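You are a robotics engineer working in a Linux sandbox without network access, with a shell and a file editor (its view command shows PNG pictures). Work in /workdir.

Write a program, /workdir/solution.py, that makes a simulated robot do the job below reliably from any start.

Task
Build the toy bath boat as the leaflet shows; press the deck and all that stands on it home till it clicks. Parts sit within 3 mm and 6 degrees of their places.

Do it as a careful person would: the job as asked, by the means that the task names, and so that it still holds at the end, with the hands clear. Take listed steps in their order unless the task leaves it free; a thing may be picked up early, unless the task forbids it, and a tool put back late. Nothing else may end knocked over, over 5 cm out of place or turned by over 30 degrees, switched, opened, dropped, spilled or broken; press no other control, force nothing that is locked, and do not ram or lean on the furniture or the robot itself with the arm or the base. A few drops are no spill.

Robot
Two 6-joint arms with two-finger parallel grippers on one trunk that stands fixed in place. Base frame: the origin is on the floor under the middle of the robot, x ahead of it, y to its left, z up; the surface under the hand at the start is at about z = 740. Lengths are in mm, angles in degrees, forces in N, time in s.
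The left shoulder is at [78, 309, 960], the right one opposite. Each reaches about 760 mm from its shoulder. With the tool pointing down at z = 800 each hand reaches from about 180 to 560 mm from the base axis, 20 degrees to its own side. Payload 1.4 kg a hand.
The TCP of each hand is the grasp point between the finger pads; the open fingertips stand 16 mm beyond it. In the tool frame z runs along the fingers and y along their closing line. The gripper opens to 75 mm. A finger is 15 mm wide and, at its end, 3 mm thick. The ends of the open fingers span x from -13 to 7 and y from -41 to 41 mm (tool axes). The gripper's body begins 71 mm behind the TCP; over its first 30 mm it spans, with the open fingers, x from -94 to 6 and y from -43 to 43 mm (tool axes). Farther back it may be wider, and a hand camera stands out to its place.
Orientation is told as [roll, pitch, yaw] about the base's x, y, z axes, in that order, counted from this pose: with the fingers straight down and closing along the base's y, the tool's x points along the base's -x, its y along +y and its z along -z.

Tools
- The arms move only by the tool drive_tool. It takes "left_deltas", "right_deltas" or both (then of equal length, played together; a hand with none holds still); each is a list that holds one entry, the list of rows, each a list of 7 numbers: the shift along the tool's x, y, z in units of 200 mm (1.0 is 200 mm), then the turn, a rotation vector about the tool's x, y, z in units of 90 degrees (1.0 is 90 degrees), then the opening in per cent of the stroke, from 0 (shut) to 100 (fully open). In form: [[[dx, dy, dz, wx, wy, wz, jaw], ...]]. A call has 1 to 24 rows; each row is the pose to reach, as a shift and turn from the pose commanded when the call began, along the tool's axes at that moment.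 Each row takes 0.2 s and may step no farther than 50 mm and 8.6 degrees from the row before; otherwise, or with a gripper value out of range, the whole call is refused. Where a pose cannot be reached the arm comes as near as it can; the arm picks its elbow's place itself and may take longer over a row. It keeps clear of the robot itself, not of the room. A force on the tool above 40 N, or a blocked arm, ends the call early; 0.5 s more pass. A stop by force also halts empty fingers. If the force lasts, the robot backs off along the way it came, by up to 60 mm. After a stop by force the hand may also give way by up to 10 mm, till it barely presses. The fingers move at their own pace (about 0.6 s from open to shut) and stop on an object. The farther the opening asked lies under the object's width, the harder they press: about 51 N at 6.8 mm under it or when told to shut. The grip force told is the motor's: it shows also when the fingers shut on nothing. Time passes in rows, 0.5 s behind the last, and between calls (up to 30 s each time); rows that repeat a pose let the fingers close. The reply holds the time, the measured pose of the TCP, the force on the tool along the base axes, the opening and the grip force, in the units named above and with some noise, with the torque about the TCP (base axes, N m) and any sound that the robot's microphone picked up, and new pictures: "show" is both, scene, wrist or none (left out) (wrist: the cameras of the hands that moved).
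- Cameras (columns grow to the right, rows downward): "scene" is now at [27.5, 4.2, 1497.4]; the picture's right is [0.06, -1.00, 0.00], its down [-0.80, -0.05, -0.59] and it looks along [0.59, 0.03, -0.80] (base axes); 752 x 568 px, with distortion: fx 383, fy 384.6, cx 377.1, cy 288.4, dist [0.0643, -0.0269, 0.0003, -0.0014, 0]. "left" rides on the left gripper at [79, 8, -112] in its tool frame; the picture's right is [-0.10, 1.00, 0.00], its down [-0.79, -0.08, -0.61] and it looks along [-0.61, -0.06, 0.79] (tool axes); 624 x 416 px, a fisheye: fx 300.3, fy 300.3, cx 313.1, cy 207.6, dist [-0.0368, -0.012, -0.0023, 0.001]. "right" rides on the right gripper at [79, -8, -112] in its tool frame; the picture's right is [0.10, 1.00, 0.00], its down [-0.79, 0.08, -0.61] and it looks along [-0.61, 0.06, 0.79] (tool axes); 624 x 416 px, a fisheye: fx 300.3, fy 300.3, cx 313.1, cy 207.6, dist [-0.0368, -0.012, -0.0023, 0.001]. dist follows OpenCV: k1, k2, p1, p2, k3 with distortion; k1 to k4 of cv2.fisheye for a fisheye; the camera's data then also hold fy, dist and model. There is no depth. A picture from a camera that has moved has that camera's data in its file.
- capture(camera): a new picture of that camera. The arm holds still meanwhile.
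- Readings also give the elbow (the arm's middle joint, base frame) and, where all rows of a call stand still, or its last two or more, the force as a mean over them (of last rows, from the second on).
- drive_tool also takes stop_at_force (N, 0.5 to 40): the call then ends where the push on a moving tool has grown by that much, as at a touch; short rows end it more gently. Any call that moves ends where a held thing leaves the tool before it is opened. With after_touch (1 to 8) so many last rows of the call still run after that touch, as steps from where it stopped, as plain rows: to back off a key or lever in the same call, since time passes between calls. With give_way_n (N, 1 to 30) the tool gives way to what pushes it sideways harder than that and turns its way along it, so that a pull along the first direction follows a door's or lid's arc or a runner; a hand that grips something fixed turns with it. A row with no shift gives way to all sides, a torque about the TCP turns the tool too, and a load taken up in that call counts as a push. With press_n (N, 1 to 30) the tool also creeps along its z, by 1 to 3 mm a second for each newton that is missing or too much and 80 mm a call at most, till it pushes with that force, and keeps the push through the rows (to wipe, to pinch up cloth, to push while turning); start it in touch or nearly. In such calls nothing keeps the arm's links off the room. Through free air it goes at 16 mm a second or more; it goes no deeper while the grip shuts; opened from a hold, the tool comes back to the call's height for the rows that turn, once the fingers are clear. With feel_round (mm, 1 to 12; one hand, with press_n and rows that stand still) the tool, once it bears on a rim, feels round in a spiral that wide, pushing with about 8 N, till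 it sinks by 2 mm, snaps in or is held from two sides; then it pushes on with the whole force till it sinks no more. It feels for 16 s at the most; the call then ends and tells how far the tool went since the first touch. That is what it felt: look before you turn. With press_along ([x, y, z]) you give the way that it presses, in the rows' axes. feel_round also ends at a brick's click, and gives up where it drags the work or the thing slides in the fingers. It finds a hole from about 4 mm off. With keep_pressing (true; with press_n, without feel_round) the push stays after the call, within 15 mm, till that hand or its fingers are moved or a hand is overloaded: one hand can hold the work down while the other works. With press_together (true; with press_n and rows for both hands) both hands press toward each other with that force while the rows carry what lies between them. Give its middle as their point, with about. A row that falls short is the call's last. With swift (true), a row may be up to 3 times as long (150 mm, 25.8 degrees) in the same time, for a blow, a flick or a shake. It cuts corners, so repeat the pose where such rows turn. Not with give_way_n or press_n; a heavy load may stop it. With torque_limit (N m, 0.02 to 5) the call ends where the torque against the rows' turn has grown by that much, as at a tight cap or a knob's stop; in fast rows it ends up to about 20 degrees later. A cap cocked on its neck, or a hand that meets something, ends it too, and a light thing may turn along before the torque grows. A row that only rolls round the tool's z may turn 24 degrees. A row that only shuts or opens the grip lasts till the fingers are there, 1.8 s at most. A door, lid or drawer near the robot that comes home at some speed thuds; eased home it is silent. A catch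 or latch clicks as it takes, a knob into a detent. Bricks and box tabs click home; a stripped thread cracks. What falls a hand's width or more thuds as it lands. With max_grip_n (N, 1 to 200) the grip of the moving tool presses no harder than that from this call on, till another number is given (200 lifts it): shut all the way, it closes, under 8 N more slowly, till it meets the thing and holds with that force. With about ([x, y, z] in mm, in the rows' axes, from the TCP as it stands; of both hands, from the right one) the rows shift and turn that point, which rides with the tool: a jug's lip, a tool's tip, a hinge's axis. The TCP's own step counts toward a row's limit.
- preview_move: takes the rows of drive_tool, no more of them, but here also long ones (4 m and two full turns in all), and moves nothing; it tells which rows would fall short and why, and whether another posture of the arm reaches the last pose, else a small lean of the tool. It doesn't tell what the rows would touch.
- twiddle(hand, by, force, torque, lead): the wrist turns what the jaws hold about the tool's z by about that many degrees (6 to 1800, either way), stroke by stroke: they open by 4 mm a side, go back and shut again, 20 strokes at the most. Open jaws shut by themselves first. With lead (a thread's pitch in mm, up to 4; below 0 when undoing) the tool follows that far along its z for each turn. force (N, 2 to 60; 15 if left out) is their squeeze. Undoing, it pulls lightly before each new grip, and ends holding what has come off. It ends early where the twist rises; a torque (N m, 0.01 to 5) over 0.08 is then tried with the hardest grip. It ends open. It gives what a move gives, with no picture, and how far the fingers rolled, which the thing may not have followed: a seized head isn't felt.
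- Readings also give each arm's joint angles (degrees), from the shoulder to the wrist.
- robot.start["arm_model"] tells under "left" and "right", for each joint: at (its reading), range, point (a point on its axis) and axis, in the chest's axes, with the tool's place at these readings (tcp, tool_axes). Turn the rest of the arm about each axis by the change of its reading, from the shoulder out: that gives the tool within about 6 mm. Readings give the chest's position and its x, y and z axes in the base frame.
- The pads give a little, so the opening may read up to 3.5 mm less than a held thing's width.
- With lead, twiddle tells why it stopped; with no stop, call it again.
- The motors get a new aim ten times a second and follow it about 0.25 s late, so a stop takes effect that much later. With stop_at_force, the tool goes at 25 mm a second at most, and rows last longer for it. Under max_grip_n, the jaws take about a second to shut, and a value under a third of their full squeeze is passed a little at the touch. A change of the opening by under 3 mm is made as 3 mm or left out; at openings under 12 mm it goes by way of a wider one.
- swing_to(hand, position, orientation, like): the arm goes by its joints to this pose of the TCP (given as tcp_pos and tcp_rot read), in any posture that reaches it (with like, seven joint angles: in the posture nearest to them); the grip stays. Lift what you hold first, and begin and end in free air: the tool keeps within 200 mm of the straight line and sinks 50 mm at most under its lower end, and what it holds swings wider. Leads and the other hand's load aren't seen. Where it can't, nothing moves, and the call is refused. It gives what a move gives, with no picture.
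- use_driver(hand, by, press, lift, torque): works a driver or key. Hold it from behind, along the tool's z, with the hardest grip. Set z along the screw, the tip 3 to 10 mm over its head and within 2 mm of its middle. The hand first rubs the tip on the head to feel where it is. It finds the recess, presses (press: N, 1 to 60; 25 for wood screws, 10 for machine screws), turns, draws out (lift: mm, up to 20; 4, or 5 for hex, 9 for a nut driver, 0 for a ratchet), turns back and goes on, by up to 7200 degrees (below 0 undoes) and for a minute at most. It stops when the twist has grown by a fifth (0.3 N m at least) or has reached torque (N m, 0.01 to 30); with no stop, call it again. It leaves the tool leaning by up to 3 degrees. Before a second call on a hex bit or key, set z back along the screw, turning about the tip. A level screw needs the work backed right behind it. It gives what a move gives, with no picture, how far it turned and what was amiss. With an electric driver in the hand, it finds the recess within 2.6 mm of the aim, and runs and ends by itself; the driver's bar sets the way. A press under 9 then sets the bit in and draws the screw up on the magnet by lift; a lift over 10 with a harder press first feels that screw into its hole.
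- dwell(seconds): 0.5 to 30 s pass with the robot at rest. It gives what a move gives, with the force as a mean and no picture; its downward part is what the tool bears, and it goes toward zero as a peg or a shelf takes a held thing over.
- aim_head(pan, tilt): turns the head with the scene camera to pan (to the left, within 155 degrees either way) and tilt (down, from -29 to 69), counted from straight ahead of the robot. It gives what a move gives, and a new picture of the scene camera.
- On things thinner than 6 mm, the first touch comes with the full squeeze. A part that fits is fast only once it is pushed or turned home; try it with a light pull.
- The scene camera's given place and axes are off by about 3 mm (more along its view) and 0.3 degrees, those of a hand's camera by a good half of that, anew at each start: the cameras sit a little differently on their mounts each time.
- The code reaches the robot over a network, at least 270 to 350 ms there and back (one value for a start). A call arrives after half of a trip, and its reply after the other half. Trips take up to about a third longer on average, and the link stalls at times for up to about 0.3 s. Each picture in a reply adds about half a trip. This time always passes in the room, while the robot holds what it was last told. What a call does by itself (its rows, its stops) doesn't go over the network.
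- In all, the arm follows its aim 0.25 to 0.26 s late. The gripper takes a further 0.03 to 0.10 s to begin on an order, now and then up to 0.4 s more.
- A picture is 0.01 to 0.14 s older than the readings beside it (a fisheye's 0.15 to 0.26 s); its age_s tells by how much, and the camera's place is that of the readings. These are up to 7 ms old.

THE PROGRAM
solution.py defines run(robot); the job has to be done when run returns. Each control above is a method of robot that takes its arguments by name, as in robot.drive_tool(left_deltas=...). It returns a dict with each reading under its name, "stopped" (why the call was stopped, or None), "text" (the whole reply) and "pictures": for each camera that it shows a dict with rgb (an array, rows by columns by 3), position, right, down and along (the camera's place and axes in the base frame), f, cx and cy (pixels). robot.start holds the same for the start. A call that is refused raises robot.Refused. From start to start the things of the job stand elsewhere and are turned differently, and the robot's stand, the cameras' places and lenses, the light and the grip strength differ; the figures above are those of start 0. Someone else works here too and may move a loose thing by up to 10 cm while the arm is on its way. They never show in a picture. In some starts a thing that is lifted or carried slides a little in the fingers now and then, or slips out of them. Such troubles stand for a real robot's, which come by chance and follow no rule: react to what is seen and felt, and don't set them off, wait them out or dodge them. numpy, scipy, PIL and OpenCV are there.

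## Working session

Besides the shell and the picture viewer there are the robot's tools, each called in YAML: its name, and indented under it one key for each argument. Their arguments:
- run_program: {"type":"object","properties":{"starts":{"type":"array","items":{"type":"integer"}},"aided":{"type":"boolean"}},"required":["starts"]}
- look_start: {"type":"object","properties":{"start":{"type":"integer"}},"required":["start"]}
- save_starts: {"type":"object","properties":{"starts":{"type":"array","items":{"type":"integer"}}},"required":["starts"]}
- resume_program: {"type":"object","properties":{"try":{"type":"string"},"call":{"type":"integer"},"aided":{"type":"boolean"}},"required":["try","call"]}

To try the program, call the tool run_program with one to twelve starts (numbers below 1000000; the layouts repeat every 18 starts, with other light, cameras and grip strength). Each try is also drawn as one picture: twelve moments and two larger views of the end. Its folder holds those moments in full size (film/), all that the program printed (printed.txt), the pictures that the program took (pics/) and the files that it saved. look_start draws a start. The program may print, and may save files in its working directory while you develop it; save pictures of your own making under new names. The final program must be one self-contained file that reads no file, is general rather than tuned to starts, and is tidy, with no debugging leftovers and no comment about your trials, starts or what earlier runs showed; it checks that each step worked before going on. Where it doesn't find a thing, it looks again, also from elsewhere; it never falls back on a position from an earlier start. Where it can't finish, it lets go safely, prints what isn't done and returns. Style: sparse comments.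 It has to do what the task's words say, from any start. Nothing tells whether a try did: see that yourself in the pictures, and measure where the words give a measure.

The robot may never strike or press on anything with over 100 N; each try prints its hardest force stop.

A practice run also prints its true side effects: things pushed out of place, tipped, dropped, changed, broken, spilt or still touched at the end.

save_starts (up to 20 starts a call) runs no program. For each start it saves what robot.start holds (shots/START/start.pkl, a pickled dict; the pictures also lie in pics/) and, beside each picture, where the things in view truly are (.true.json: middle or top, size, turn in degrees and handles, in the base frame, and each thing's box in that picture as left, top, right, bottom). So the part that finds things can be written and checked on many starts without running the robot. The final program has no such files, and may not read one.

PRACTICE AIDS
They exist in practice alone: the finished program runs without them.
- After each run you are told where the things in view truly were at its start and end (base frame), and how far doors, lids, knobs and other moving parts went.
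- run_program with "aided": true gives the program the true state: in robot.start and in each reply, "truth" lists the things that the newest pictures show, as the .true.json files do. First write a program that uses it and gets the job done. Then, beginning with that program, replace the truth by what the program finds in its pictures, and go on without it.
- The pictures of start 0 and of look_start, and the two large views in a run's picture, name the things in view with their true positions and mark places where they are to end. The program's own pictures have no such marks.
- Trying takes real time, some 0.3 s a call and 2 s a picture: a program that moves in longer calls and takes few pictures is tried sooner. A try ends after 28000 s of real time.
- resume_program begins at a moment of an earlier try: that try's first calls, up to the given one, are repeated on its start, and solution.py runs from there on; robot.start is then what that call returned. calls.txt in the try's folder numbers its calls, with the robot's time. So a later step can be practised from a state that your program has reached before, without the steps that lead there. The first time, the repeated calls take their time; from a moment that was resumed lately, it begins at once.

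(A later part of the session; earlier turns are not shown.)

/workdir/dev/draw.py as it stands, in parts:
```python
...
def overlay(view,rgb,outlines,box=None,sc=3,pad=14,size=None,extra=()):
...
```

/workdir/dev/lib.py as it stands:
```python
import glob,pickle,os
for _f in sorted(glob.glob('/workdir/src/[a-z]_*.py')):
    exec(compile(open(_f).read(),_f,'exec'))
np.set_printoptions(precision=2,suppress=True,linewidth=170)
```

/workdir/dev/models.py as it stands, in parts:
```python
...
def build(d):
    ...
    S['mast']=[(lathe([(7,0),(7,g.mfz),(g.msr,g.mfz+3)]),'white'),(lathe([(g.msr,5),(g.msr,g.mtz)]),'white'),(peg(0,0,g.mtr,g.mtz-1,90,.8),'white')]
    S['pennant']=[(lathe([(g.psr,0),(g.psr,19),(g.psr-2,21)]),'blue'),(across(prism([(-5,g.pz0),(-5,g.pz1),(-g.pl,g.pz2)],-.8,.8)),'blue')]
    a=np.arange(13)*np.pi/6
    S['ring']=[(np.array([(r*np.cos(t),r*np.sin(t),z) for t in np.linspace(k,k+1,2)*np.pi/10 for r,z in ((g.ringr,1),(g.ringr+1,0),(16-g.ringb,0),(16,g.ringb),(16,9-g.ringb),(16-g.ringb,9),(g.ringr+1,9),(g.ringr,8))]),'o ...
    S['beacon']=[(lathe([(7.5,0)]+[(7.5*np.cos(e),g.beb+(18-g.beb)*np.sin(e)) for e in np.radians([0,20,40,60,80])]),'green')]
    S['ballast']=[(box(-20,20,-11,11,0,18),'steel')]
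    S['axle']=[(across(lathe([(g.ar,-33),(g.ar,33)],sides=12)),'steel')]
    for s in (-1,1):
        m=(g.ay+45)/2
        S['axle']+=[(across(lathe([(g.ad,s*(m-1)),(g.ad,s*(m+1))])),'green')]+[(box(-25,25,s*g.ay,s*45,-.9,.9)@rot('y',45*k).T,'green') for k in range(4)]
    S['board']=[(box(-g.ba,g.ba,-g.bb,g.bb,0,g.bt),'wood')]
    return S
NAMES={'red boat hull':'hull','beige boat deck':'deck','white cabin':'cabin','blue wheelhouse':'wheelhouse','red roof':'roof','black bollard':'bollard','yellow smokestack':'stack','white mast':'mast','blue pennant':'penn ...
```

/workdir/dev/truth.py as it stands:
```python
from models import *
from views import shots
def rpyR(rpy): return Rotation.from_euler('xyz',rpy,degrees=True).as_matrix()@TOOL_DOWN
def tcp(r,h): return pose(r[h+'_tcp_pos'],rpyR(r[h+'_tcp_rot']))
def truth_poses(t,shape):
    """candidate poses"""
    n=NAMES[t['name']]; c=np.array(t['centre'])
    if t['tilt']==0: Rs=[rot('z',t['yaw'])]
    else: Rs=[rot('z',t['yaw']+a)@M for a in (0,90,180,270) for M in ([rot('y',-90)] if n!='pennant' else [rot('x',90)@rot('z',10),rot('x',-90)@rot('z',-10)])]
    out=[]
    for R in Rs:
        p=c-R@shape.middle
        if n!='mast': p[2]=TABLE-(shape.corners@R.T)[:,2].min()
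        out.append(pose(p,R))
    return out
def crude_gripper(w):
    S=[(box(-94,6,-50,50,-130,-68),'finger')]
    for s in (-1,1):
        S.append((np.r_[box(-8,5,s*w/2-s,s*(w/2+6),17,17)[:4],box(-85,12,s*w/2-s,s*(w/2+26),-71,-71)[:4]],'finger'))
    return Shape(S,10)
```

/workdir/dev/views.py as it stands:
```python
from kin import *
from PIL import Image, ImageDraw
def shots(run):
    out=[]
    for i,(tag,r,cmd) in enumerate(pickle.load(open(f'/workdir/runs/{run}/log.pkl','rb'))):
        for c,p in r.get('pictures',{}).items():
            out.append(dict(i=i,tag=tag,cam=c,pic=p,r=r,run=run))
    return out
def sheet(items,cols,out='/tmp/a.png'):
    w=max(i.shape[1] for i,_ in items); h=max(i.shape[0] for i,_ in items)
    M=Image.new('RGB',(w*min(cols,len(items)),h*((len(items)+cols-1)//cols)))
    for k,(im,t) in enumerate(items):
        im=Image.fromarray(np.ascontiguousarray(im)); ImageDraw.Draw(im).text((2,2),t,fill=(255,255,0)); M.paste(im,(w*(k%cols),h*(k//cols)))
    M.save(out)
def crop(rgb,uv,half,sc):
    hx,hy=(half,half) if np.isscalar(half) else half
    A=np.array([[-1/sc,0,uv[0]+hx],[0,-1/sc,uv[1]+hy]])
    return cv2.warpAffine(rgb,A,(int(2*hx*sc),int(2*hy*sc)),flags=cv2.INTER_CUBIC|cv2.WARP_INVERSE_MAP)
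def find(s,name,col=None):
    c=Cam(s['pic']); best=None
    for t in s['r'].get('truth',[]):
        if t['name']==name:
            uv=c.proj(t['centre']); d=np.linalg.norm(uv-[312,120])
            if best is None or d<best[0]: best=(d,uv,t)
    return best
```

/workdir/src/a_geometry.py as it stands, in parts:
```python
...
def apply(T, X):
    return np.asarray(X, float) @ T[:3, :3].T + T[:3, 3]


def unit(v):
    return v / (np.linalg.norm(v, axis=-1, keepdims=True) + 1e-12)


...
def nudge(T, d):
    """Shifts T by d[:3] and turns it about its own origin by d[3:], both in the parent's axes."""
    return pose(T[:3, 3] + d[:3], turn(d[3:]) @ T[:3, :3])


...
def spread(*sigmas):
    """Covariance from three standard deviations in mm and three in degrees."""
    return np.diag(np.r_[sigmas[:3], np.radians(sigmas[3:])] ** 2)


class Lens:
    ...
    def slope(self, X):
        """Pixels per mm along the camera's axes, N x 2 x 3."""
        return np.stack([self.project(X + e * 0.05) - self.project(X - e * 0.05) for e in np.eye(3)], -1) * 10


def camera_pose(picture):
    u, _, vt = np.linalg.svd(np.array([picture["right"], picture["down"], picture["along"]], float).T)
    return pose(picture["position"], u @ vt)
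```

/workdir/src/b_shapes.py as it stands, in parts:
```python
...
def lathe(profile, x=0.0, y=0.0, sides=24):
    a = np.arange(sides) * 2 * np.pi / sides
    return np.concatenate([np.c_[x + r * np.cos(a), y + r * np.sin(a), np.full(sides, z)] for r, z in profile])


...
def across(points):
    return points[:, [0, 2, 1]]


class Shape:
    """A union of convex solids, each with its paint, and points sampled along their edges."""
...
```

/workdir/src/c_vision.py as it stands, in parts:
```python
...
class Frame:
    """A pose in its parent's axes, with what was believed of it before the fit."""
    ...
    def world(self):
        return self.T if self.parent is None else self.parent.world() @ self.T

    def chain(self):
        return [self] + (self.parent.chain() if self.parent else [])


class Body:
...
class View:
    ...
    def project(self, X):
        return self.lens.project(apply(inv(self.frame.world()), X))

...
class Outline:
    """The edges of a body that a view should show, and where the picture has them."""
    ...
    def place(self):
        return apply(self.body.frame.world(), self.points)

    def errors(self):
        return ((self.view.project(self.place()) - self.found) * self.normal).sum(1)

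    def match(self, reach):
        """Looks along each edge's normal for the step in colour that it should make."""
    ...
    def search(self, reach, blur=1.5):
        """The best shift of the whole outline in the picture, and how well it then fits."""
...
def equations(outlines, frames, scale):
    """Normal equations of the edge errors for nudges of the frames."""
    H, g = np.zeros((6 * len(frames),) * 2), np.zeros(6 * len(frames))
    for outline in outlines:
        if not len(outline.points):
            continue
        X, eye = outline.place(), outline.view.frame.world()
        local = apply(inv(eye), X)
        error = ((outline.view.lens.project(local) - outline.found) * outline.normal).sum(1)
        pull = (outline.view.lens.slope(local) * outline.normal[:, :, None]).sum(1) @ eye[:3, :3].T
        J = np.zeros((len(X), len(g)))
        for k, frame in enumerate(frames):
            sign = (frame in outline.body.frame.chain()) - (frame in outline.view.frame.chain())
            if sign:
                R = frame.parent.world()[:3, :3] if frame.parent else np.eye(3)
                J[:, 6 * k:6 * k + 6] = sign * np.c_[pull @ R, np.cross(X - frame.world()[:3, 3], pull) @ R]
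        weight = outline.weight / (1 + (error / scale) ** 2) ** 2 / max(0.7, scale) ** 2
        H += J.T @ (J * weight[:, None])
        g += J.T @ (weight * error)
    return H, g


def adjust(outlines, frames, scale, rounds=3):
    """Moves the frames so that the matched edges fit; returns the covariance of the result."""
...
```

View /tmp/a.png

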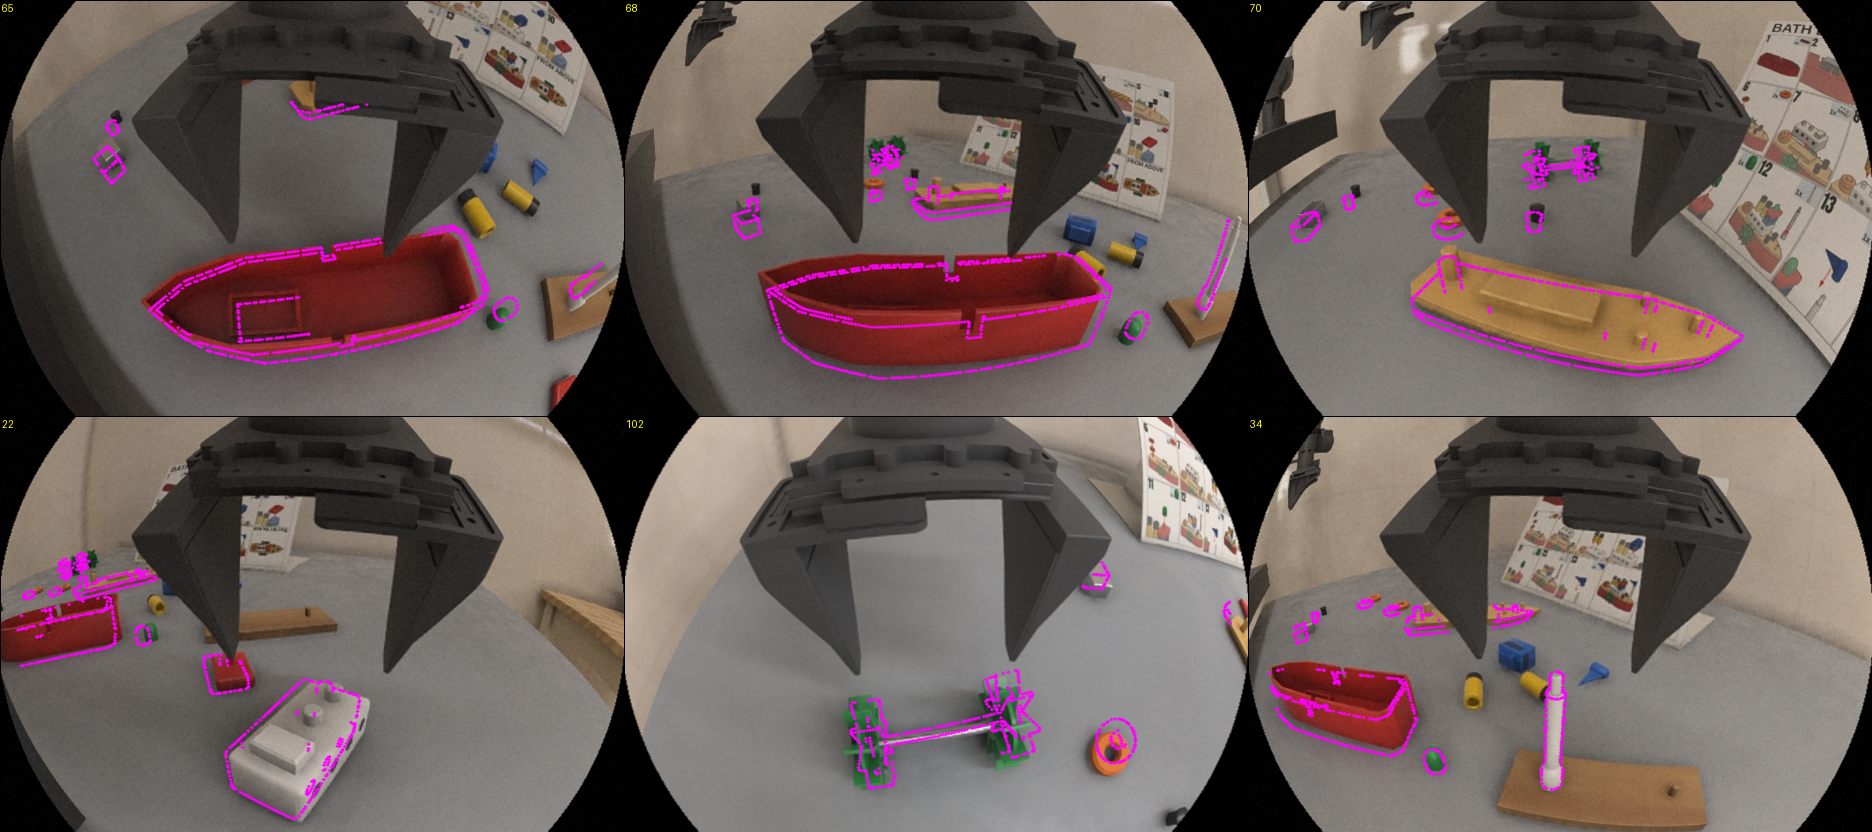

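```bash
cd /workdir/dev; cat >> truth.py <<'EOF'
def localize(v,hand,bodies,reach=30):
    ol=[o for o in (Outline(v,b,bodies) for b in bodies) if len(o.points)>=8]
    use=[]
    for o in ol:
        sh,sc=o.search(reach,2.0)
        if sc>0.45:
            o.found=v.project(o.place())+sh; o.weight=np.full(len(o.points),min(1,20/len(o.points))); use.append(o)
    for sc in (20,10,5): adjust(use,[hand],sc)
    return fit([(v,o.body) for o in ol],[hand],bodies,(6,4,2))
EOF
cat > t2.py <<'EOF'
from truth import *; from draw import *
SH={k:Shape(v) for k,v in build(D).items()}
S=shots('004_start10')+shots('004_start16'); G=crude_gripper(75)
from collections import defaultdict
acc=defaultdict(list); out={}
for k,s in enumerate(S):
    if s['cam']=='scene': continue
    hand=Frame(tcp(s['r'],s['cam']),spread(8,8,8,4,4,4)); cam=Frame(inv(hand.T)@camera_pose(s['pic']),parent=hand)
    v=View(s['pic'],cam,[Body(G,hand)])
    if 'truth' not in s['r']: continue
    bodies=[Body(SH[NAMES[t['name']]],Frame(truth_poses(t,SH[NAMES[t['name']]])[0])) for t in s['r']['truth'] if t['tilt']==0]
    ol,cov=localize(v,hand,bodies); out[k]=hand.T
    for t in s['r']['truth']:
        if t['tilt']:
            sh=SH[NAMES[t['name']]]; sc=[]
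            for T in truth_poses(t,sh):
                o=Outline(v,Body(sh,Frame(T))); sc.append(o.search(4,1.0)[1])
            if len(o.points)>25: acc[(s['run'],t['name'],t['yaw'])].append(sc)
pickle.dump(out,open('/tmp/loc.pkl','wb'))
for k,a in acc.items(): print(k,np.mean(a,0))
EOF
time python3 t2.py
```

```text
('004_start10', 'blue wheelhouse', -176.0) [0.48 0.37 0.64 0.36]
('004_start10', 'blue pennant', -7.0) [0.81 0.79 0.14 0.15 0.27 0.27 0.18 0.17]
('004_start10', 'yellow smokestack', -94.0) [0.37 0.26 0.75 0.25]
('004_start10', 'yellow smokestack', 54.0) [0.32 0.29 0.77 0.27]
('004_start16', 'blue wheelhouse', -80.0) [0.52 0.48 0.75 0.56]
('004_start16', 'yellow smokestack', -40.0) [0.36 0.31 0.65 0.29]
('004_start16', 'yellow smokestack', -136.0) [0.36 0.23 0.67 0.21]
('004_start16', 'blue pennant', 56.0) [0.75 0.72 0.25 0.28 0.22 0.22 0.2  0.19]
real	0m36.133s
user	0m34.092s
sys	0m0.520s
```

```bash
cd /workdir/dev; python3 - <<'EOF'
import re
s=open('truth.py').read()
s=s.replace("Rs=[rot('z',t['yaw']+a)@M for a in (0,90,180,270) for M in ([rot('y',-90)] if n!='pennant' else [rot('x',90)@rot('z',10),rot('x',-90)@rot('z',-10)])]","Rs=[rot('z',t['yaw']+180)@rot('y',-90)] if n!='pennant' else [rot('z',t['yaw'])@M for M in (rot('x',90)@rot('z',10),rot('x',-90)@rot('z',-10))]")
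open('truth.py','w').write(s)
s=open('../src/c_vision.py').read()
old=s[s.index("        J = np.zeros((len(X), len(g)))"):s.index("    return H, g\n")]
new='''        columns, J = [], []
        for k, frame in enumerate(frames):
            sign = (frame in carriers) - (frame in viewers)
            if sign:
                R = frame.parent.world()[:3, :3] if frame.parent else np.eye(3)
                J.append(sign * np.c_[pull @ R, np.cross(X - frame.world()[:3, 3], pull) @ R])
                columns += range(6 * k, 6 * k + 6)
        if columns:
            J = np.hstack(J)
            weight = outline.weight / (1 + (error / scale) ** 2) ** 2 / max(0.7, scale) ** 2
            H[np.ix_(columns, columns)] += J.T @ (J * weight[:, None])
            g[columns] += J.T @ (weight * error)
'''
s=s.replace(old,"        carriers, viewers = outline.body.frame.chain(), outline.view.frame.chain()\n"+new)
open('../src/c_vision.py','w').write(s)
EOF
cat > ba.py <<'EOF'
from truth import *; from draw import *
import json,sys
FIX=('hw','hh','floor')
def corners(d): return {k:np.concatenate([p for p,_ in v]) for k,v in build(d).items()}
def setup(S,SH,loc,G):
    B={}; V=[]
    for k,s in enumerate(S):
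        if k not in loc: continue
        hand=Frame(tcp(s['r'],s['cam']),spread(10,10,10,5,5,5)); cam=Frame(inv(hand.T)@camera_pose(s['pic']),parent=hand); hand.T=loc[k]
        v=View(s['pic'],cam,[Body(G,hand)]); v.k=k; v.hand=hand; v.bodies=[]; v.s=s
        for t in s['r']['truth']:
            key=(s['run'],t['name'],tuple(t['centre'])); n=NAMES[t['name']]
            if key not in B:
                cov=spread(.4,.4,.01,.01,.01,.5) if n not in ('pennant','axle') else spread(2,2,1,3,3,1)
                B[key]=Body(SH[n],Frame(truth_poses(t,SH[n])[0],cov)); B[key].name=n
            v.bodies.append(B[key])
        V.append(v)
    return B,V
def ba(d,B,V,reaches,fix=FIX):
    names=[k for k in d if k not in fix]; d0=dict(d)
    for reach in reaches:
        SH={k:Shape(v) for k,v in build(d).items()}
        for b in B.values(): b.shape=SH[b.name]
        c0=corners(d); dc={}
        for j,n in enumerate(names):
            c1=corners({**d,n:d[n]+.01})
            for k in c0:
                if np.abs(c1[k]-c0[k]).max()>1e-6: dc.setdefault(k,[]).append((j,(c1[k]-c0[k])*100))
        frames=[b.frame for b in B.values()]+[v.hand for v in V]; fi={id(f):i for i,f in enumerate(frames)}; N=6*len(frames)
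        H=np.zeros((N+len(names),)*2); g=np.zeros(len(H)); tot=[];scale=.45*reach
        for v in V:
            v.ol=[]; eye=v.frame.world()
            for b in v.bodies:
                if np.linalg.norm(b.frame.T[:3,3]-eye[:3,3])>520: continue
                o=Outline(v,b,v.bodies)
                if len(o.points)<5: continue
                o.match(reach); v.ol.append(o)
                X=o.place(); L=apply(inv(eye),X); e=o.errors()
                pull=(v.lens.slope(L)*o.normal[:,:,None]).sum(1)@eye[:3,:3].T
                J=[np.c_[pull,np.cross(X-b.frame.T[:3,3],pull)],-np.c_[pull,np.cross(X-v.hand.T[:3,3],pull)]]
                cols=list(range(6*fi[id(b.frame)],6*fi[id(b.frame)]+6))+list(range(6*fi[id(v.hand)],6*fi[id(v.hand)]+6))
                en,al=b.shape.ends[o.index],b.shape.along[o.index]
                for j,dv in dc.get(b.name,[]):
                    J.append((((dv[en[:,0]]*(1-al)+dv[en[:,1]]*al)@b.frame.T[:3,:3].T)*pull).sum(1)[:,None]); cols.append(N+j)
                J=np.hstack(J); w=o.weight/(1+(e/scale)**2)**2/max(.7,scale)**2
                H[np.ix_(cols,cols)]+=J.T@(J*w[:,None]); g[cols]+=J.T@(w*e); tot.append(np.abs(e[o.weight>.3]))
        for k,f in enumerate(frames):
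            I=np.linalg.inv(f.cov); H[6*k:6*k+6,6*k:6*k+6]+=I; g[6*k:6*k+6]+=I@gap(f.T,f.prior)
        for j,n in enumerate(names): H[N+j,N+j]+=.3; g[N+j]+=.3*(d[n]-d0[n])
        st=-np.linalg.solve(H,g)*1.3
        for k,f in enumerate(frames): f.T=nudge(f.T,st[6*k:6*k+6])
        for j,n in enumerate(names): d[n]+=st[N+j]
        print(reach,np.median(np.concatenate(tot)),flush=True)
    C=np.linalg.inv(H); sd=np.sqrt(np.diag(C))
    for v in V: i=6*fi[id(v.hand)]; v.cov=C[i:i+6,i:i+6]
    print(' '.join(f'{n}={d[n]:.1f}({sd[N+j]:.1f})' for j,n in enumerate(names)))
    return d
if __name__=='__main__':
    d=dict(D)
    if os.path.exists('dims.json'): d.update(json.load(open('dims.json')))
    for a in sys.argv[2:]: k,x=a.split('='); d[k]=float(x)
    S=shots('004_start10')+shots('004_start16'); loc=pickle.load(open('/tmp/loc.pkl','rb'))
    B,V=setup(S,{k:Shape(v) for k,v in build(d).items()},loc,crude_gripper(75))
    d=ba(d,B,V,eval(sys.argv[1]))
    json.dump(d,open('dims.json','w')); pickle.dump({v.k:v.hand.T for v in V},open('/tmp/loc.pkl','wb'))
    pickle.dump([(v.s['run'],v.s['cam'],v.s['r'][v.s['cam']+'_joint angles'],v.hand.prior,v.hand.T,v.cov,v.s['i']) for v in V],open('/tmp/err.pkl','wb'))
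    VV={v.k:v for v in V}; it=[]
    for k,n in ((65,'hull'),(68,'hull'),(70,'deck'),(72,'deck'),(78,'deck'),(22,'cabin'),(102,'axle'),(61,'wheelhouse'),(37,'pennant')):
        v=VV[k]; it.append((overlay(v,v.s['pic']['rgb'],[o for o in v.ol if o.body.name==n],size=(620,330),pad=6),str(k)))
    sheet(it,3)
EOF
time python3 ba.py "(6,6,5,4,4,3,3,2,2)" nx=-8 cx=36 bx=48 mx=79 sx=-80
```

```text
6 0.5454873478108977
6 0.3621834264309613
5 0.32714451266106603
4 0.2984183584616331
4 0.2864911937151329
3 0.2773393522901542
3 0.2662231379501553
2 0.2574809074755387
2 0.2450745329433027
hs=7.9(0.1) hsy=19.8(0.1) hx1=43.0(0.2) hx2=78.3(0.2) hy2=18.9(0.1) hbow=103.2(0.2) hst=102.5(0.2) wall=2.8(0.0) nx=-6.8(1.2) nw=3.5(1.2) nz=28.5(1.8) cx=32.0(0.3) ca=17.5(0.2) cb=12.0(0.1) cw=2.3(0.1) ch=9.2(0.2) lip=8.0(0.1) dt=4.4(0.1) px=-17.2(0.2) pa=33.2(0.1) pb=14.2(0.2) ph=8.4(0.1) sx=-79.6(0.2) sr=5.7(0.1) sh=21.3(0.1) bx=42.1(0.2) by=16.1(0.1) br=2.9(0.1) bh=7.0(0.2) mx=72.2(0.2) mr=2.9(0.1) mh=11.0(0.1) lipin=3.8(0.0) cabh=27.8(0.1) cabr=2.6(0.1) c1=-28.2(0.1) c2=-4.1(0.2) cpr=4.9(0.1) cph=8.2(0.1) cwx=24.2(0.1) cwa=7.9(0.1) cwb=12.1(0.1) cwh=7.9(0.1) ptx=18.1(0.0) ptz=16.4(0.1) ptr=4.0(0.0) whh=25.5(0.1) whr=2.3(0.1) wpa=7.5(0.1) wpb=11.8(0.1) wz0=12.7(0.1) wz1=21.3(0.1) wwb=12.8(0.1) wwa=9.0(0.1) rh=10.4(0.1) rr=3.7(0.1) rpr=2.8(0.1) bolr=6.3(0.0) bolz=12.0(0.1) sz=29.0(0.0) mfz=16.8(0.3) msr=4.7(0.0) mtz=80.2(0.1) mtr=3.1(0.0) pz0=1.5(0.1) pz1=19.6(0.1) pz2=10.8(0.2) pl=34.3(0.2) psr=6.0(0.0) ringr=6.6(0.0) ringb=2.2(0.0) beb=10.5(0.2) ar=1.1(0.0) ay=31.9(0.1) ad=21.9(0.1) ba=65.0(1.8) bb=25.0(1.8) bt=10.0(1.8) bp=40.0(1.8) bpr=3.0(1.8) bph=10.0(1.8)
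real	1m11.952s
user	1m7.314s
sys	0m0.702s
```

View /tmp/a.png

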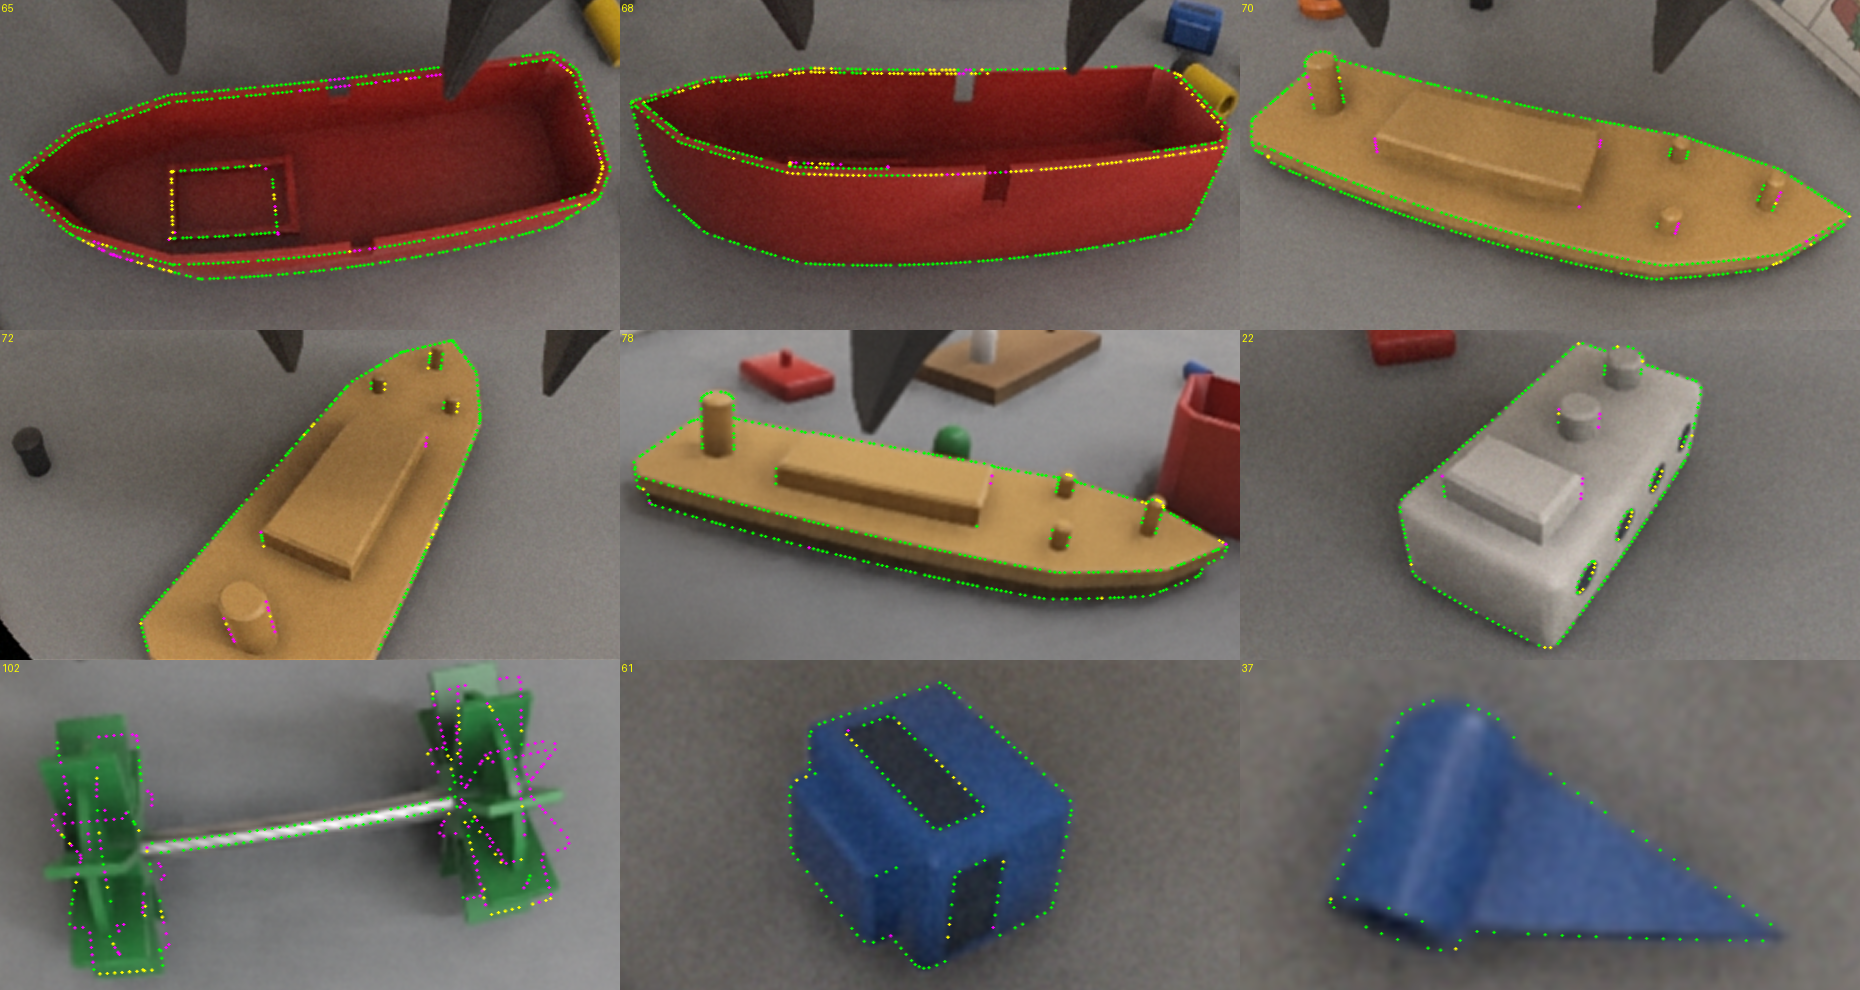

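```bash
cd /workdir/dev; python3 - <<'EOF'
from truth import *
import json
d=json.load(open('dims.json'))
H=build(d)['hull']
for p,_ in H[1:6]: print(p.min(0),p.max(0))
E=pickle.load(open('/tmp/err.pkl','rb'))
for run,h,q,Tr,Tt,cov,i in E:
    if run=='004_start10' and i%2==0 and np.sqrt(np.diag(cov)[:3].max())<0.7:
        g=gap(Tt,Tr); R=Tr[:3,:3]
        print(h[0],np.round(np.array(q)[[0,1,3,4,5,6]]).astype(int),'w',g[:3].round(1),np.degrees(g[3:]).round(1),'tool',(g[:3]@R).round(1),np.degrees(g[3:]@R).round(1))
EOF
```

```text
[-102.49  -29.      0.  ] [-93.31 -18.77  40.  ]
[-94.62 -29.     0.  ] [-10.35 -26.15  40.  ]
[ -3.26 -29.     0.  ] [ 43.03 -26.15  40.  ]
[-10.35 -29.     0.  ] [ -3.26 -26.15  28.51]
[ 42.63 -29.     0.  ] [ 78.34 -16.33  40.  ]
r [  3  -3 111  72  90   3] w [-1.5 -2.4  2.9] [0.  1.  2.8] tool [ 1.5 -2.4 -2.9] [-0.   1.  -2.8]
l [25 47 80 17 90  0] w [-2.4  1.3  1.6] [-1.3  0.2  1.7] tool [ 1.3  0.2 -2.9] [ 0.1 -0.4 -2.1]
l [ 37  54  62  62  90 -81] w [-0.6  4.5  0.3] [-0.5 -0.1  2.7] tool [ 3.7 -2.6 -0.4] [-0.3 -0.4 -2.7]
l [ 32  40  90  29 112  46] w [-0.3  2.1  1.3] [-1.5 -0.5  2.1] tool [-1.  2. -1.] [ 0.3 -0.1 -2.6]
l [ 24  41  90  29  68 -45] w [-2.1  2.6  2.3] [-0.4  0.7  2. ] tool [ 1.6 -1.3 -3.5] [-0.3 -0.2 -2.1]
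l [ 41  32 103  45  90   0] w [-2.3  1.4 -0.1] [-0.3 -0.6  2.3] tool [ 2.7 -0.4  0.1] [-0.2 -0.7 -2.3]
l [ 48   9 137  14 113  48] w [-2.6  0.9  1.7] [-1.4 -0.3  2. ] tool [ 1.4  1.1 -2.7] [ 0.3 -0.2 -2.5]
l [ 34   9 137  14  68 -48] w [-3.2  3.4  2.5] [-0.1  0.3  2.1] tool [ 1.9 -2.9 -3.9] [-0.7 -0.  -2. ]
r [-42  26 112  42  90   0] w [-0.4  1.3 -1.2] [1.7 0.2 2.8] tool [1.1 0.7 1.1] [-1.1  1.3 -2.7]
r [-48   4 143  13  67 -48] w [ 2.1  2.2 -3. ] [0.2 0.1 2.4] tool [-0.4  2.1  3.6] [-1.4  0.1 -2. ]
r [-35   4 144  12 113  47] w [-2.3  4.9 -3.5] [1.4 2.1 2.8] tool [ 6.1 -2.   0.5] [ 0.4  1.5 -3.5]
r [-21  27 101  52  90   0] w [-0.4 -1.   1.6] [0.8 0.9 2.7] tool [ 0.  -1.  -1.6] [-0.4  1.1 -2.7]
r [-32   0 138  24  66 -52] w [ 1.6  0.1 -2.1] [ 0.1 -0.1  2.5] tool [-0.3 -0.5  2.5] [-1.3 -0.1 -2.2]
r [-10   0 138  25 114  52] w [-3.5  1.1 -1.2] [-0.   2.6  2.5] tool [ 2.7 -2.7 -0.2] [ 0.8  1.1 -3.3]
r [-11  41  76  63  90   0] w [ 0.  -2.1  3.4] [0.2 1.2 2.8] tool [-0.4 -2.1 -3.4] [ 0.   1.2 -2.8]
r [-17  14 118  29  67 -47] w [ 2.1 -0.1 -0.3] [-0.5  0.3  2.7] tool [-1.3 -1.2  1.1] [-1.1  0.5 -2.5]
r [-7 66 26 85 90 63] w [-3.4 -1.5 -0.8] [0.1 1.4 2.7] tool [-0.3 -3.7  0.6] [ 1.2  0.7 -2.7]
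r [ -4  43  84  36  67 -46] w [ 3.1 -1.4 -1.2] [-0.7  0.3  2.6] tool [-0.6 -3.2  1.5] [-0.9  0.9 -2.3]
r [  5  43  84  35 111  45] w [-1.9 -3.4 -1.5] [-1.2  2.6  2.5] tool [-0.2 -3.7  1.9] [ 1.2  1.  -3.5]
r [ 1 28 97 58 89 -1] w [ 1.1 -2.7  1.8] [0.1 1.1 2.8] tool [-0.9 -2.7 -1.9] [ 0.1  1.1 -2.7]
r [ -9   1 133  32  66 -52] w [ 1.8 -1.   0.4] [-0.5  0.   2.6] tool [-0.6 -1.9 -0.2] [-0.9  0.5 -2.4]
r [ 12   0 133  31 113  51] w [-2.7 -3.  -1. ] [-1.3  2.5  2.4] tool [ 0.5 -4.   1. ] [ 1.2  0.9 -3.4]
r [ 13  44  82  57  89 -80] w [ 4.6 -1.1  0.1] [0.1 1.2 2.8] tool [ 1.3 -4.6 -0.3] [-1.3 -0.  -2.8]
r [  3  15 122  11  89   0] w [ 0.1 -3.5 -2.2] [-1.8  1.2  2.4] tool [ 1.3 -3.5  1.7] [ 0.2  1.4 -2.9]
r [-2 32 92 59 90 78] w [-3.   0.8  1.6] [0.2 1.2 3.1] tool [ 1.4 -2.9 -1.4] [ 1.2  0.3 -3.1]
r [ 20  34  98  51  88 -79] w [ 4.6 -1.1 -0. ] [-0.3  1.1  2.7] tool [ 1.8 -4.4 -0.2] [-1.2  0.2 -2.7]
r [  9   5 133  10  89   0] w [ 0.4 -4.1 -2.3] [-2.   1.   2.4] tool [ 1.5 -4.1  1.7] [ 0.3  1.4 -2.9]
r [ 1 50 71 62 90 80] w [-2.2 -0.6  0.9] [0.2 1.5 3. ] tool [-0.2 -2.3 -0.8] [ 1.5  0.3 -3. ]
r [  6  37  95  29  68 -45] w [ 3.3 -1.7 -1.4] [-1.   0.3  2.6] tool [ 0.2 -3.7  1.4] [-0.9  1.1 -2.5]
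r [ 14  37  95  29 112  45] w [  7.   -6.8 -10.2] [-0.   2.   3.2] tool [-3.6 -1.4 13.5] [-0.5  1.6 -3.4]
r [ 29  25 112  44  89   1] w [ 3.8 -5.   0.5] [-1.1  0.9  2.8] tool [-0.9 -6.2 -0.6] [ 0.6  1.4 -2.8]
r [ 23   2 143  18  67 -47] w [ 3.  -2.3 -1.3] [-1.3 -0.3  2.6] tool [ 1.8 -3.6  0.4] [-0.7  1.2 -2.5]
r [ 36   1 143  18 112  48] w [-0.2 -6.5 -2.3] [-2.7  1.5  2.5] tool [-0.3 -6.2  2.8] [ 1.5  0.7 -3.6]
r [25 46 81 19 89  0] w [ 3.2 -6.4 -4.7] [-2.6  0.8  2.5] tool [ 2.3 -7.2  4. ] [ 0.3  1.8 -3.2]
```

```bash
cd /workdir/dev; python3 - <<'EOF'
from ba import *
d=json.load(open('dims.json')); d.update(ca=21,cx=28)
S=shots('004_start10')+shots('004_start16'); loc=pickle.load(open('/tmp/loc.pkl','rb'))
loc={k:loc[k] for k in (65,68,102,104,18,105,101)}
B,V=setup(S,{k:Shape(v) for k,v in build(d).items()},loc,crude_gripper(75))
VV={v.k:v for v in V}; it=[]
for k in (65,68):
    v=VV[k]; b=[b for b in v.bodies if b.name=='hull'][0]
    o=Outline(v,b).match(2)
    c=v.project(apply(b.frame.T,[10,0,25]))
    it.append((overlay(v,v.s['pic']['rgb'],[o],box=np.r_[c-[90,55],c+[90,55]],size=(620,380)),str(k)))
# rectified wheel views: project on the wheel's plane
for k in (104,18):
    v=VV[k]; b=[b for b in v.bodies if b.name=='axle'][0]
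    T=b.frame.T; e=apply(inv(T),v.frame.world()[:3,3]); s=np.sign(e[1]); ims=[]
    for y in (45*s,-32*s):
        xx,zz=np.meshgrid(np.linspace(-31,31,310),np.linspace(38,-38,380))
        uv=v.project(apply(T,np.stack([xx,np.full_like(xx,y),zz],-1))).astype(np.float32)
        im=cv2.remap(v.s['pic']['rgb'],uv,None,cv2.INTER_CUBIC); cv2.circle(im,(155,190),125,(255,0,0),1); ims.append(im)
    it.append((np.hstack(ims),str(k)))
sheet(it,2)
EOF
```

```text
(no output)
```

View /tmp/a.png

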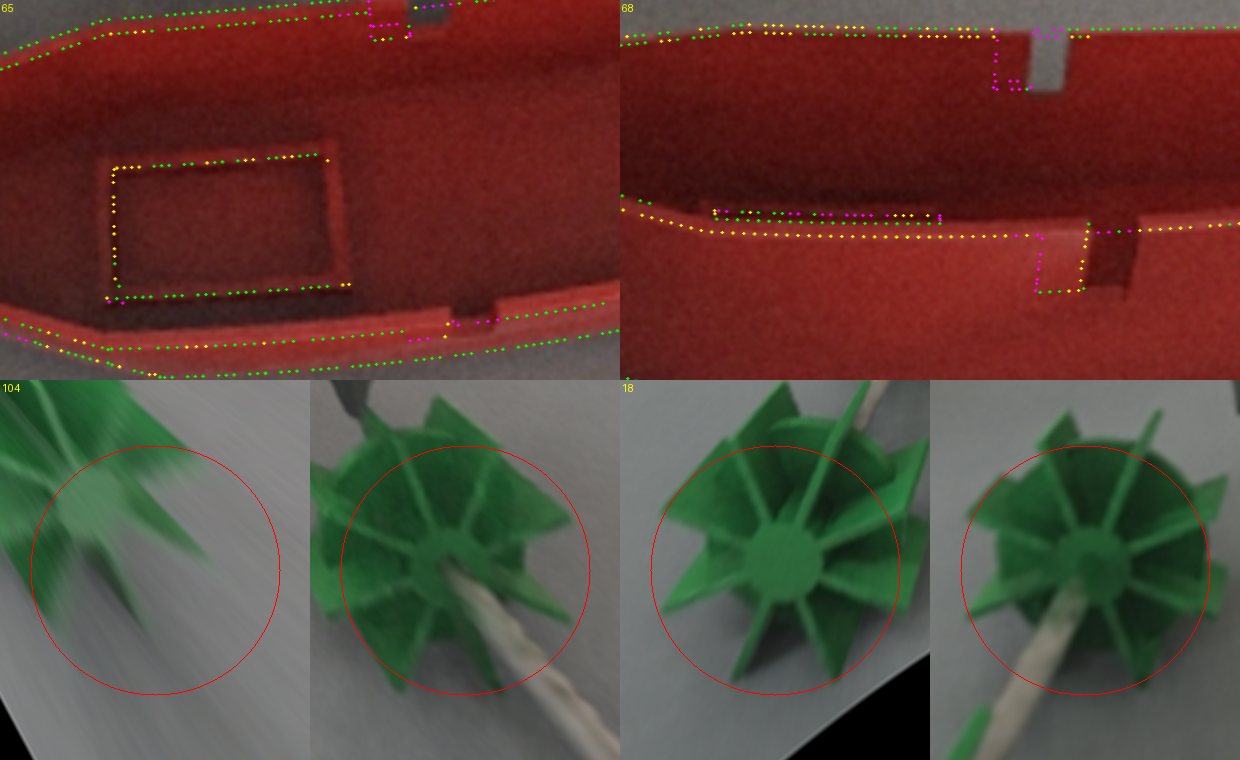

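```bash
cd /workdir/dev; python3 - <<'EOF'
s=open('models.py').read()
s=s.replace("[(box(-25,25,s*g.ay,s*45,-.9,.9)@rot('y',45*k).T,'green') for k in range(4)]","[(across(lathe([(g.ah,s*g.ay),(g.ah,s*g.ao)],sides=12)),'green')]+[(box(-g.aR,g.aR,s*g.ay,s*g.ao,-.9,.9)@rot('y',22.5+45*k).T,'green') for k in range(4)]").replace("m=(g.ay+45)/2","m=(g.ay+g.ao)/2").replace("ar=2.5,","ar=2.5,aR=26.7,ah=8,ao=45,")
open('models.py','w').write(s)
s=open('ba.py').read()
s=s.replace("FIX=('hw','hh','floor')","FIX=('hw','hh','floor','ar')")
open('ba.py','w').write(s)
EOF
python3 ba.py "(4,4,3,3,2,2,2)" nx=-14.5 ca=21 cx=28 ar=2.5 ad=19 | tail -1
cat > errfit.py <<'EOF'
from truth import *
import kin
def joints(h,q):
    s=1 if h=='right' else -1; q=np.array(q,float); A=[];P=[]
    R=np.eye(3); p=np.array([60,-300*s,960.])
    for ax,sg,a,off in (('z',s,q[0],[20,0,0]),('y',1,q[1],[0,0,264]),('y',1,q[2]-90,[245,0,60]),('y',1,q[3],[74,0,0]),('z',-s,q[4]-90,[35,0,0]),('x',s,q[5],[131.3,0,-44])):
        A.append(sg*R[:,'xyz'.index(ax)]); P.append(p); R=R@rot(ax,sg*a); p=p+R@off
    return np.array(A),np.array(P),p,R
def feats(h,q,T,use):
    A,P,p,R=joints(h,q); J=np.r_[np.cross(A,p-P).T,A.T]*np.pi/180
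    ms=[(1.5,(P[1]+P[2])/2,1),(1.0,(P[2]+P[3])/2,2),(.4,P[4],3),(.4,P[5],4),(.7,P[5]+R@[50,0,-10],5)]
    tau=np.array([sum(A[j]@np.cross(c-P[j],[0,0,-9.81*m])/1000 for m,c,k in ms if k>=j) for j in range(6)])
    F=[J]; sd=[2]*6; Rt=T[:3,:3]
    if 'm' in use:
        c=Rt@np.array([79,0,-112.]); M=np.zeros((6,6)); M[:3,:3]=Rt; M[:3,3:]=np.cross(Rt.T,-c).T*np.pi/180; M[3:,3:]=Rt*np.pi/180; F.append(M); sd+=[1.5]*3+[.2]*3
    if 'g' in use: F.append(J*tau); sd+=[.3]*6
    if 'b' in use: F.append(J*np.tanh(tau/.05)); sd+=[.3]*6
    if 's' in use: F.append(J*np.radians(q-np.array([0,30,100,40,90,0]))); sd+=[.5]*6
    if 't' in use: F.append(np.eye(6)[:,:3]); sd+=[3]*3
    if 'r' in use: F.append(np.r_[np.cross(np.eye(3),p-P[0]).T,np.eye(3)][:,:2]*np.pi/180); sd+=[.5]*2
    if 'l' in use: F.append(np.r_[unit(np.diff(P,axis=0)[1:3]).T,np.zeros((3,2))]); sd+=[2]*2
    return np.hstack(F),np.array(sd,float)
if __name__=='__main__':
  E=pickle.load(open('/tmp/err.pkl','rb'))
  for run in ('004_start10','004_start16'):
    for h in HANDS:
      L=[e for e in E if e[0]==run and e[1]==h and np.sqrt(np.diag(e[5])[:3].max())<0.6]
      for use in ('','m','mg','mb','mgb','mgs','mgtr','mgl','mgbstrl'):
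        Fs=[feats(h,np.array(e[2])[[0,1,3,4,5,6]],e[3],use) for e in L]; ys=[gap(e[4],e[3]) for e in L]; w0=np.ones(len(L))
        W=[np.linalg.inv(e[5]+spread(.3,.3,.3,.08,.08,.08)) for e in L]
        for it in range(5):
            H=np.diag(1/Fs[0][1]**2)+sum(w*F.T@I@F for (F,_),I,w in zip(Fs,W,w0)); x=np.linalg.solve(H,sum(w*F.T@I@y for (F,_),I,y,w in zip(Fs,W,ys,w0)))
            r=np.array([y-F@x for (F,_),y in zip(Fs,ys)]); c=np.array([a@I@a for a,I in zip(r,W)]); w0=1/(1+c/20)
        m=np.median(np.abs(r),0)*1.48
        print(run[-2:],h[0],len(L),use.ljust(8),m[:3],np.degrees(m[3:]),x.round(1) if use in('mg','mgb') else '')
EOF
python3 errfit.py
```

```text
hs=7.9(0.1) hsy=19.8(0.1) hx1=43.2(0.2) hx2=78.5(0.2) hy2=18.9(0.1) hbow=103.4(0.2) hst=102.3(0.2) wall=2.9(0.0) nx=-14.1(0.2) nw=3.8(0.0) nz=26.1(0.1) cx=28.2(0.2) ca=21.0(0.1) cb=11.9(0.1) cw=2.5(0.1) ch=9.6(0.1) lip=8.0(0.1) dt=4.4(0.1) px=-17.1(0.2) pa=33.2(0.1) pb=14.2(0.2) ph=8.4(0.1) sx=-79.5(0.2) sr=5.7(0.1) sh=21.3(0.1) bx=42.2(0.2) by=16.1(0.1) br=2.9(0.1) bh=7.0(0.2) mx=72.4(0.2) mr=2.9(0.1) mh=11.0(0.2) lipin=3.9(0.0) cabh=27.9(0.1) cabr=2.6(0.1) c1=-28.2(0.1) c2=-4.1(0.2) cpr=4.9(0.1) cph=8.3(0.1) cwx=24.2(0.1) cwa=7.9(0.1) cwb=12.1(0.1) cwh=7.9(0.1) ptx=18.1(0.0) ptz=16.4(0.1) ptr=4.0(0.0) whh=25.5(0.1) whr=2.3(0.1) wpa=7.5(0.1) wpb=11.7(0.1) wz0=12.7(0.1) wz1=21.3(0.1) wwb=12.8(0.1) wwa=9.0(0.1) rh=10.4(0.1) rr=3.7(0.1) rpr=2.8(0.1) bolr=6.3(0.0) bolz=12.0(0.1) sz=29.0(0.0) mfz=16.9(0.3) msr=4.7(0.0) mtz=80.2(0.1) mtr=3.1(0.0) pz0=1.5(0.1) pz1=19.6(0.1) pz2=10.8(0.2) pl=34.3(0.2) psr=6.0(0.0) ringr=6.6(0.0) ringb=2.2(0.0) beb=10.5(0.2) aR=26.9(0.0) ah=8.7(0.3) ao=44.8(0.1) ay=31.0(0.1) ad=22.0(0.0) ba=65.0(1.8) bb=25.0(1.8) bt=10.0(1.8) bp=40.0(1.8) bpr=3.0(1.8) bph=10.0(1.8)
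10 l 14          [0.47 0.59 1.04] [0.21 0.09 0.16] 
10 l 14 m        [0.6  0.47 0.96] [0.19 0.11 0.18] 
10 l 14 mg       [0.6  0.57 0.61] [0.24 0.1  0.17] [-0.3 -1.4  1.3 -0.9 -0.1  2.  -0.2 -0.3 -0.8  0.   0.1 -0.   0.   0.1  0.   0.1  0.1 -0. ]
10 l 14 mb       [0.63 0.43 0.79] [0.11 0.12 0.17] 
10 l 14 mgb      [0.6  0.62 0.64] [0.24 0.08 0.17] [-0.3 -1.5  1.3 -0.9 -0.1  2.  -0.1 -0.2 -0.7  0.   0.1 -0.   0.   0.1 -0.   0.  -0.  -0.   0.  -0.   0.   0.   0.  -0. ]
10 l 14 mgs      [0.5  0.6  0.72] [0.18 0.09 0.19] 
10 l 14 mgtr     [0.38 0.56 0.24] [0.09 0.08 0.08] 
10 l 14 mgl      [0.42 0.58 0.69] [0.15 0.09 0.17] 
10 l 14 mgbstrl  [0.27 0.45 0.11] [0.07 0.1  0.07] 
10 r 49          [1.98 2.06 1.66] [0.38 0.24 0.18] 
10 r 49 m        [2.06 1.86 1.47] [0.31 0.25 0.16] 
10 r 49 mg       [1.41 1.62 0.89] [0.33 0.4  0.17] [-0.1  1.2 -1.   2.1 -0.2 -3.   0.9 -0.5  2.   0.1 -0.1 -0.   0.  -0.  -0.2  0.6 -0.5 -0. ]
10 r 49 mb       [1.9  1.41 1.27] [0.34 0.26 0.16] 
10 r 49 mgb      [1.45 1.6  0.91] [0.3  0.42 0.17] [-0.1  1.2 -1.   2.1 -0.1 -3.   0.8 -0.5  1.9  0.1 -0.1 -0.   0.  -0.  -0.2  0.5 -0.1 -0.   0.   0.  -0.   0.  -0.1 -0.2]
10 r 49 mgs      [0.56 0.72 1.19] [0.32 0.3  0.24] 
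10 r 49 mgtr     [0.67 0.55 0.65] [0.09 0.16 0.15] 
10 r 49 mgl      [0.56 1.81 0.78] [0.39 0.2  0.16] 
10 r 49 mgbstrl  [0.28 0.54 0.42] [0.1  0.13 0.15] 
16 l 27          [2.54 1.68 0.94] [0.34 0.28 0.14] 
16 l 27 m        [1.88 2.04 0.69] [0.27 0.34 0.15] 
16 l 27 mg       [1.29 2.22 0.63] [0.22 0.25 0.14] [-0.9  0.  -1.1  0.4 -0.5  2.  -1.1 -0.4 -0.7  0.1 -0.1 -0.   0.  -0.   0.3  0.  -0.   0. ]
16 l 27 mb       [1.74 1.9  0.72] [0.25 0.27 0.14] 
16 l 27 mgb      [1.37 2.11 0.63] [0.22 0.23 0.14] [-0.9 -0.1 -1.   0.5 -0.5  2.  -1.  -0.4 -0.5  0.1 -0.1 -0.   0.  -0.   0.3 -0.1  0.   0.   0.  -0.  -0.   0.1 -0.   0. ]
16 l 27 mgs      [1.44 1.8  0.6 ] [0.21 0.24 0.19] 
16 l 27 mgtr     [0.21 0.36 0.25] [0.08 0.08 0.12] 
16 l 27 mgl      [1.39 2.09 0.58] [0.23 0.26 0.14] 
16 l 27 mgbstrl  [0.33 0.33 0.26] [0.08 0.06 0.11] 
16 r 31          [4.47 6.08 2.17] [0.42 0.38 0.44] 
16 r 31 m        [4.91 5.99 1.39] [0.45 0.41 0.23] 
16 r 31 mg       [2.88 5.78 1.06] [0.4  0.57 0.19] [-1.9  3.  -3.4  4.9 -2.1 -0.1  2.6 -1.   0.3 -0.8  0.2  0.   0.  -0.1  0.   0.6 -0.1  0. ]
16 r 31 mb       [3.05 6.   0.86] [0.33 0.33 0.22] 
16 r 31 mgb      [2.56 5.65 1.17] [0.4  0.47 0.21] [-1.9  2.9 -3.1  4.9 -2.1 -0.1  2.7 -1.1  0.4 -0.8  0.2  0.   0.  -0.1 -0.   0.4 -0.   0.   0.  -0.  -0.1  0.2 -0.1  0. ]
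16 r 31 mgs      [2.03 3.48 0.8 ] [0.37 0.45 0.59] 
16 r 31 mgtr     [0.46 0.53 0.31] [0.12 0.12 0.15] 
16 r 31 mgl      [2.91 5.5  0.79] [0.38 0.24 0.19] 
16 r 31 mgbstrl  [0.31 0.63 0.26] [0.08 0.06 0.15] 
```

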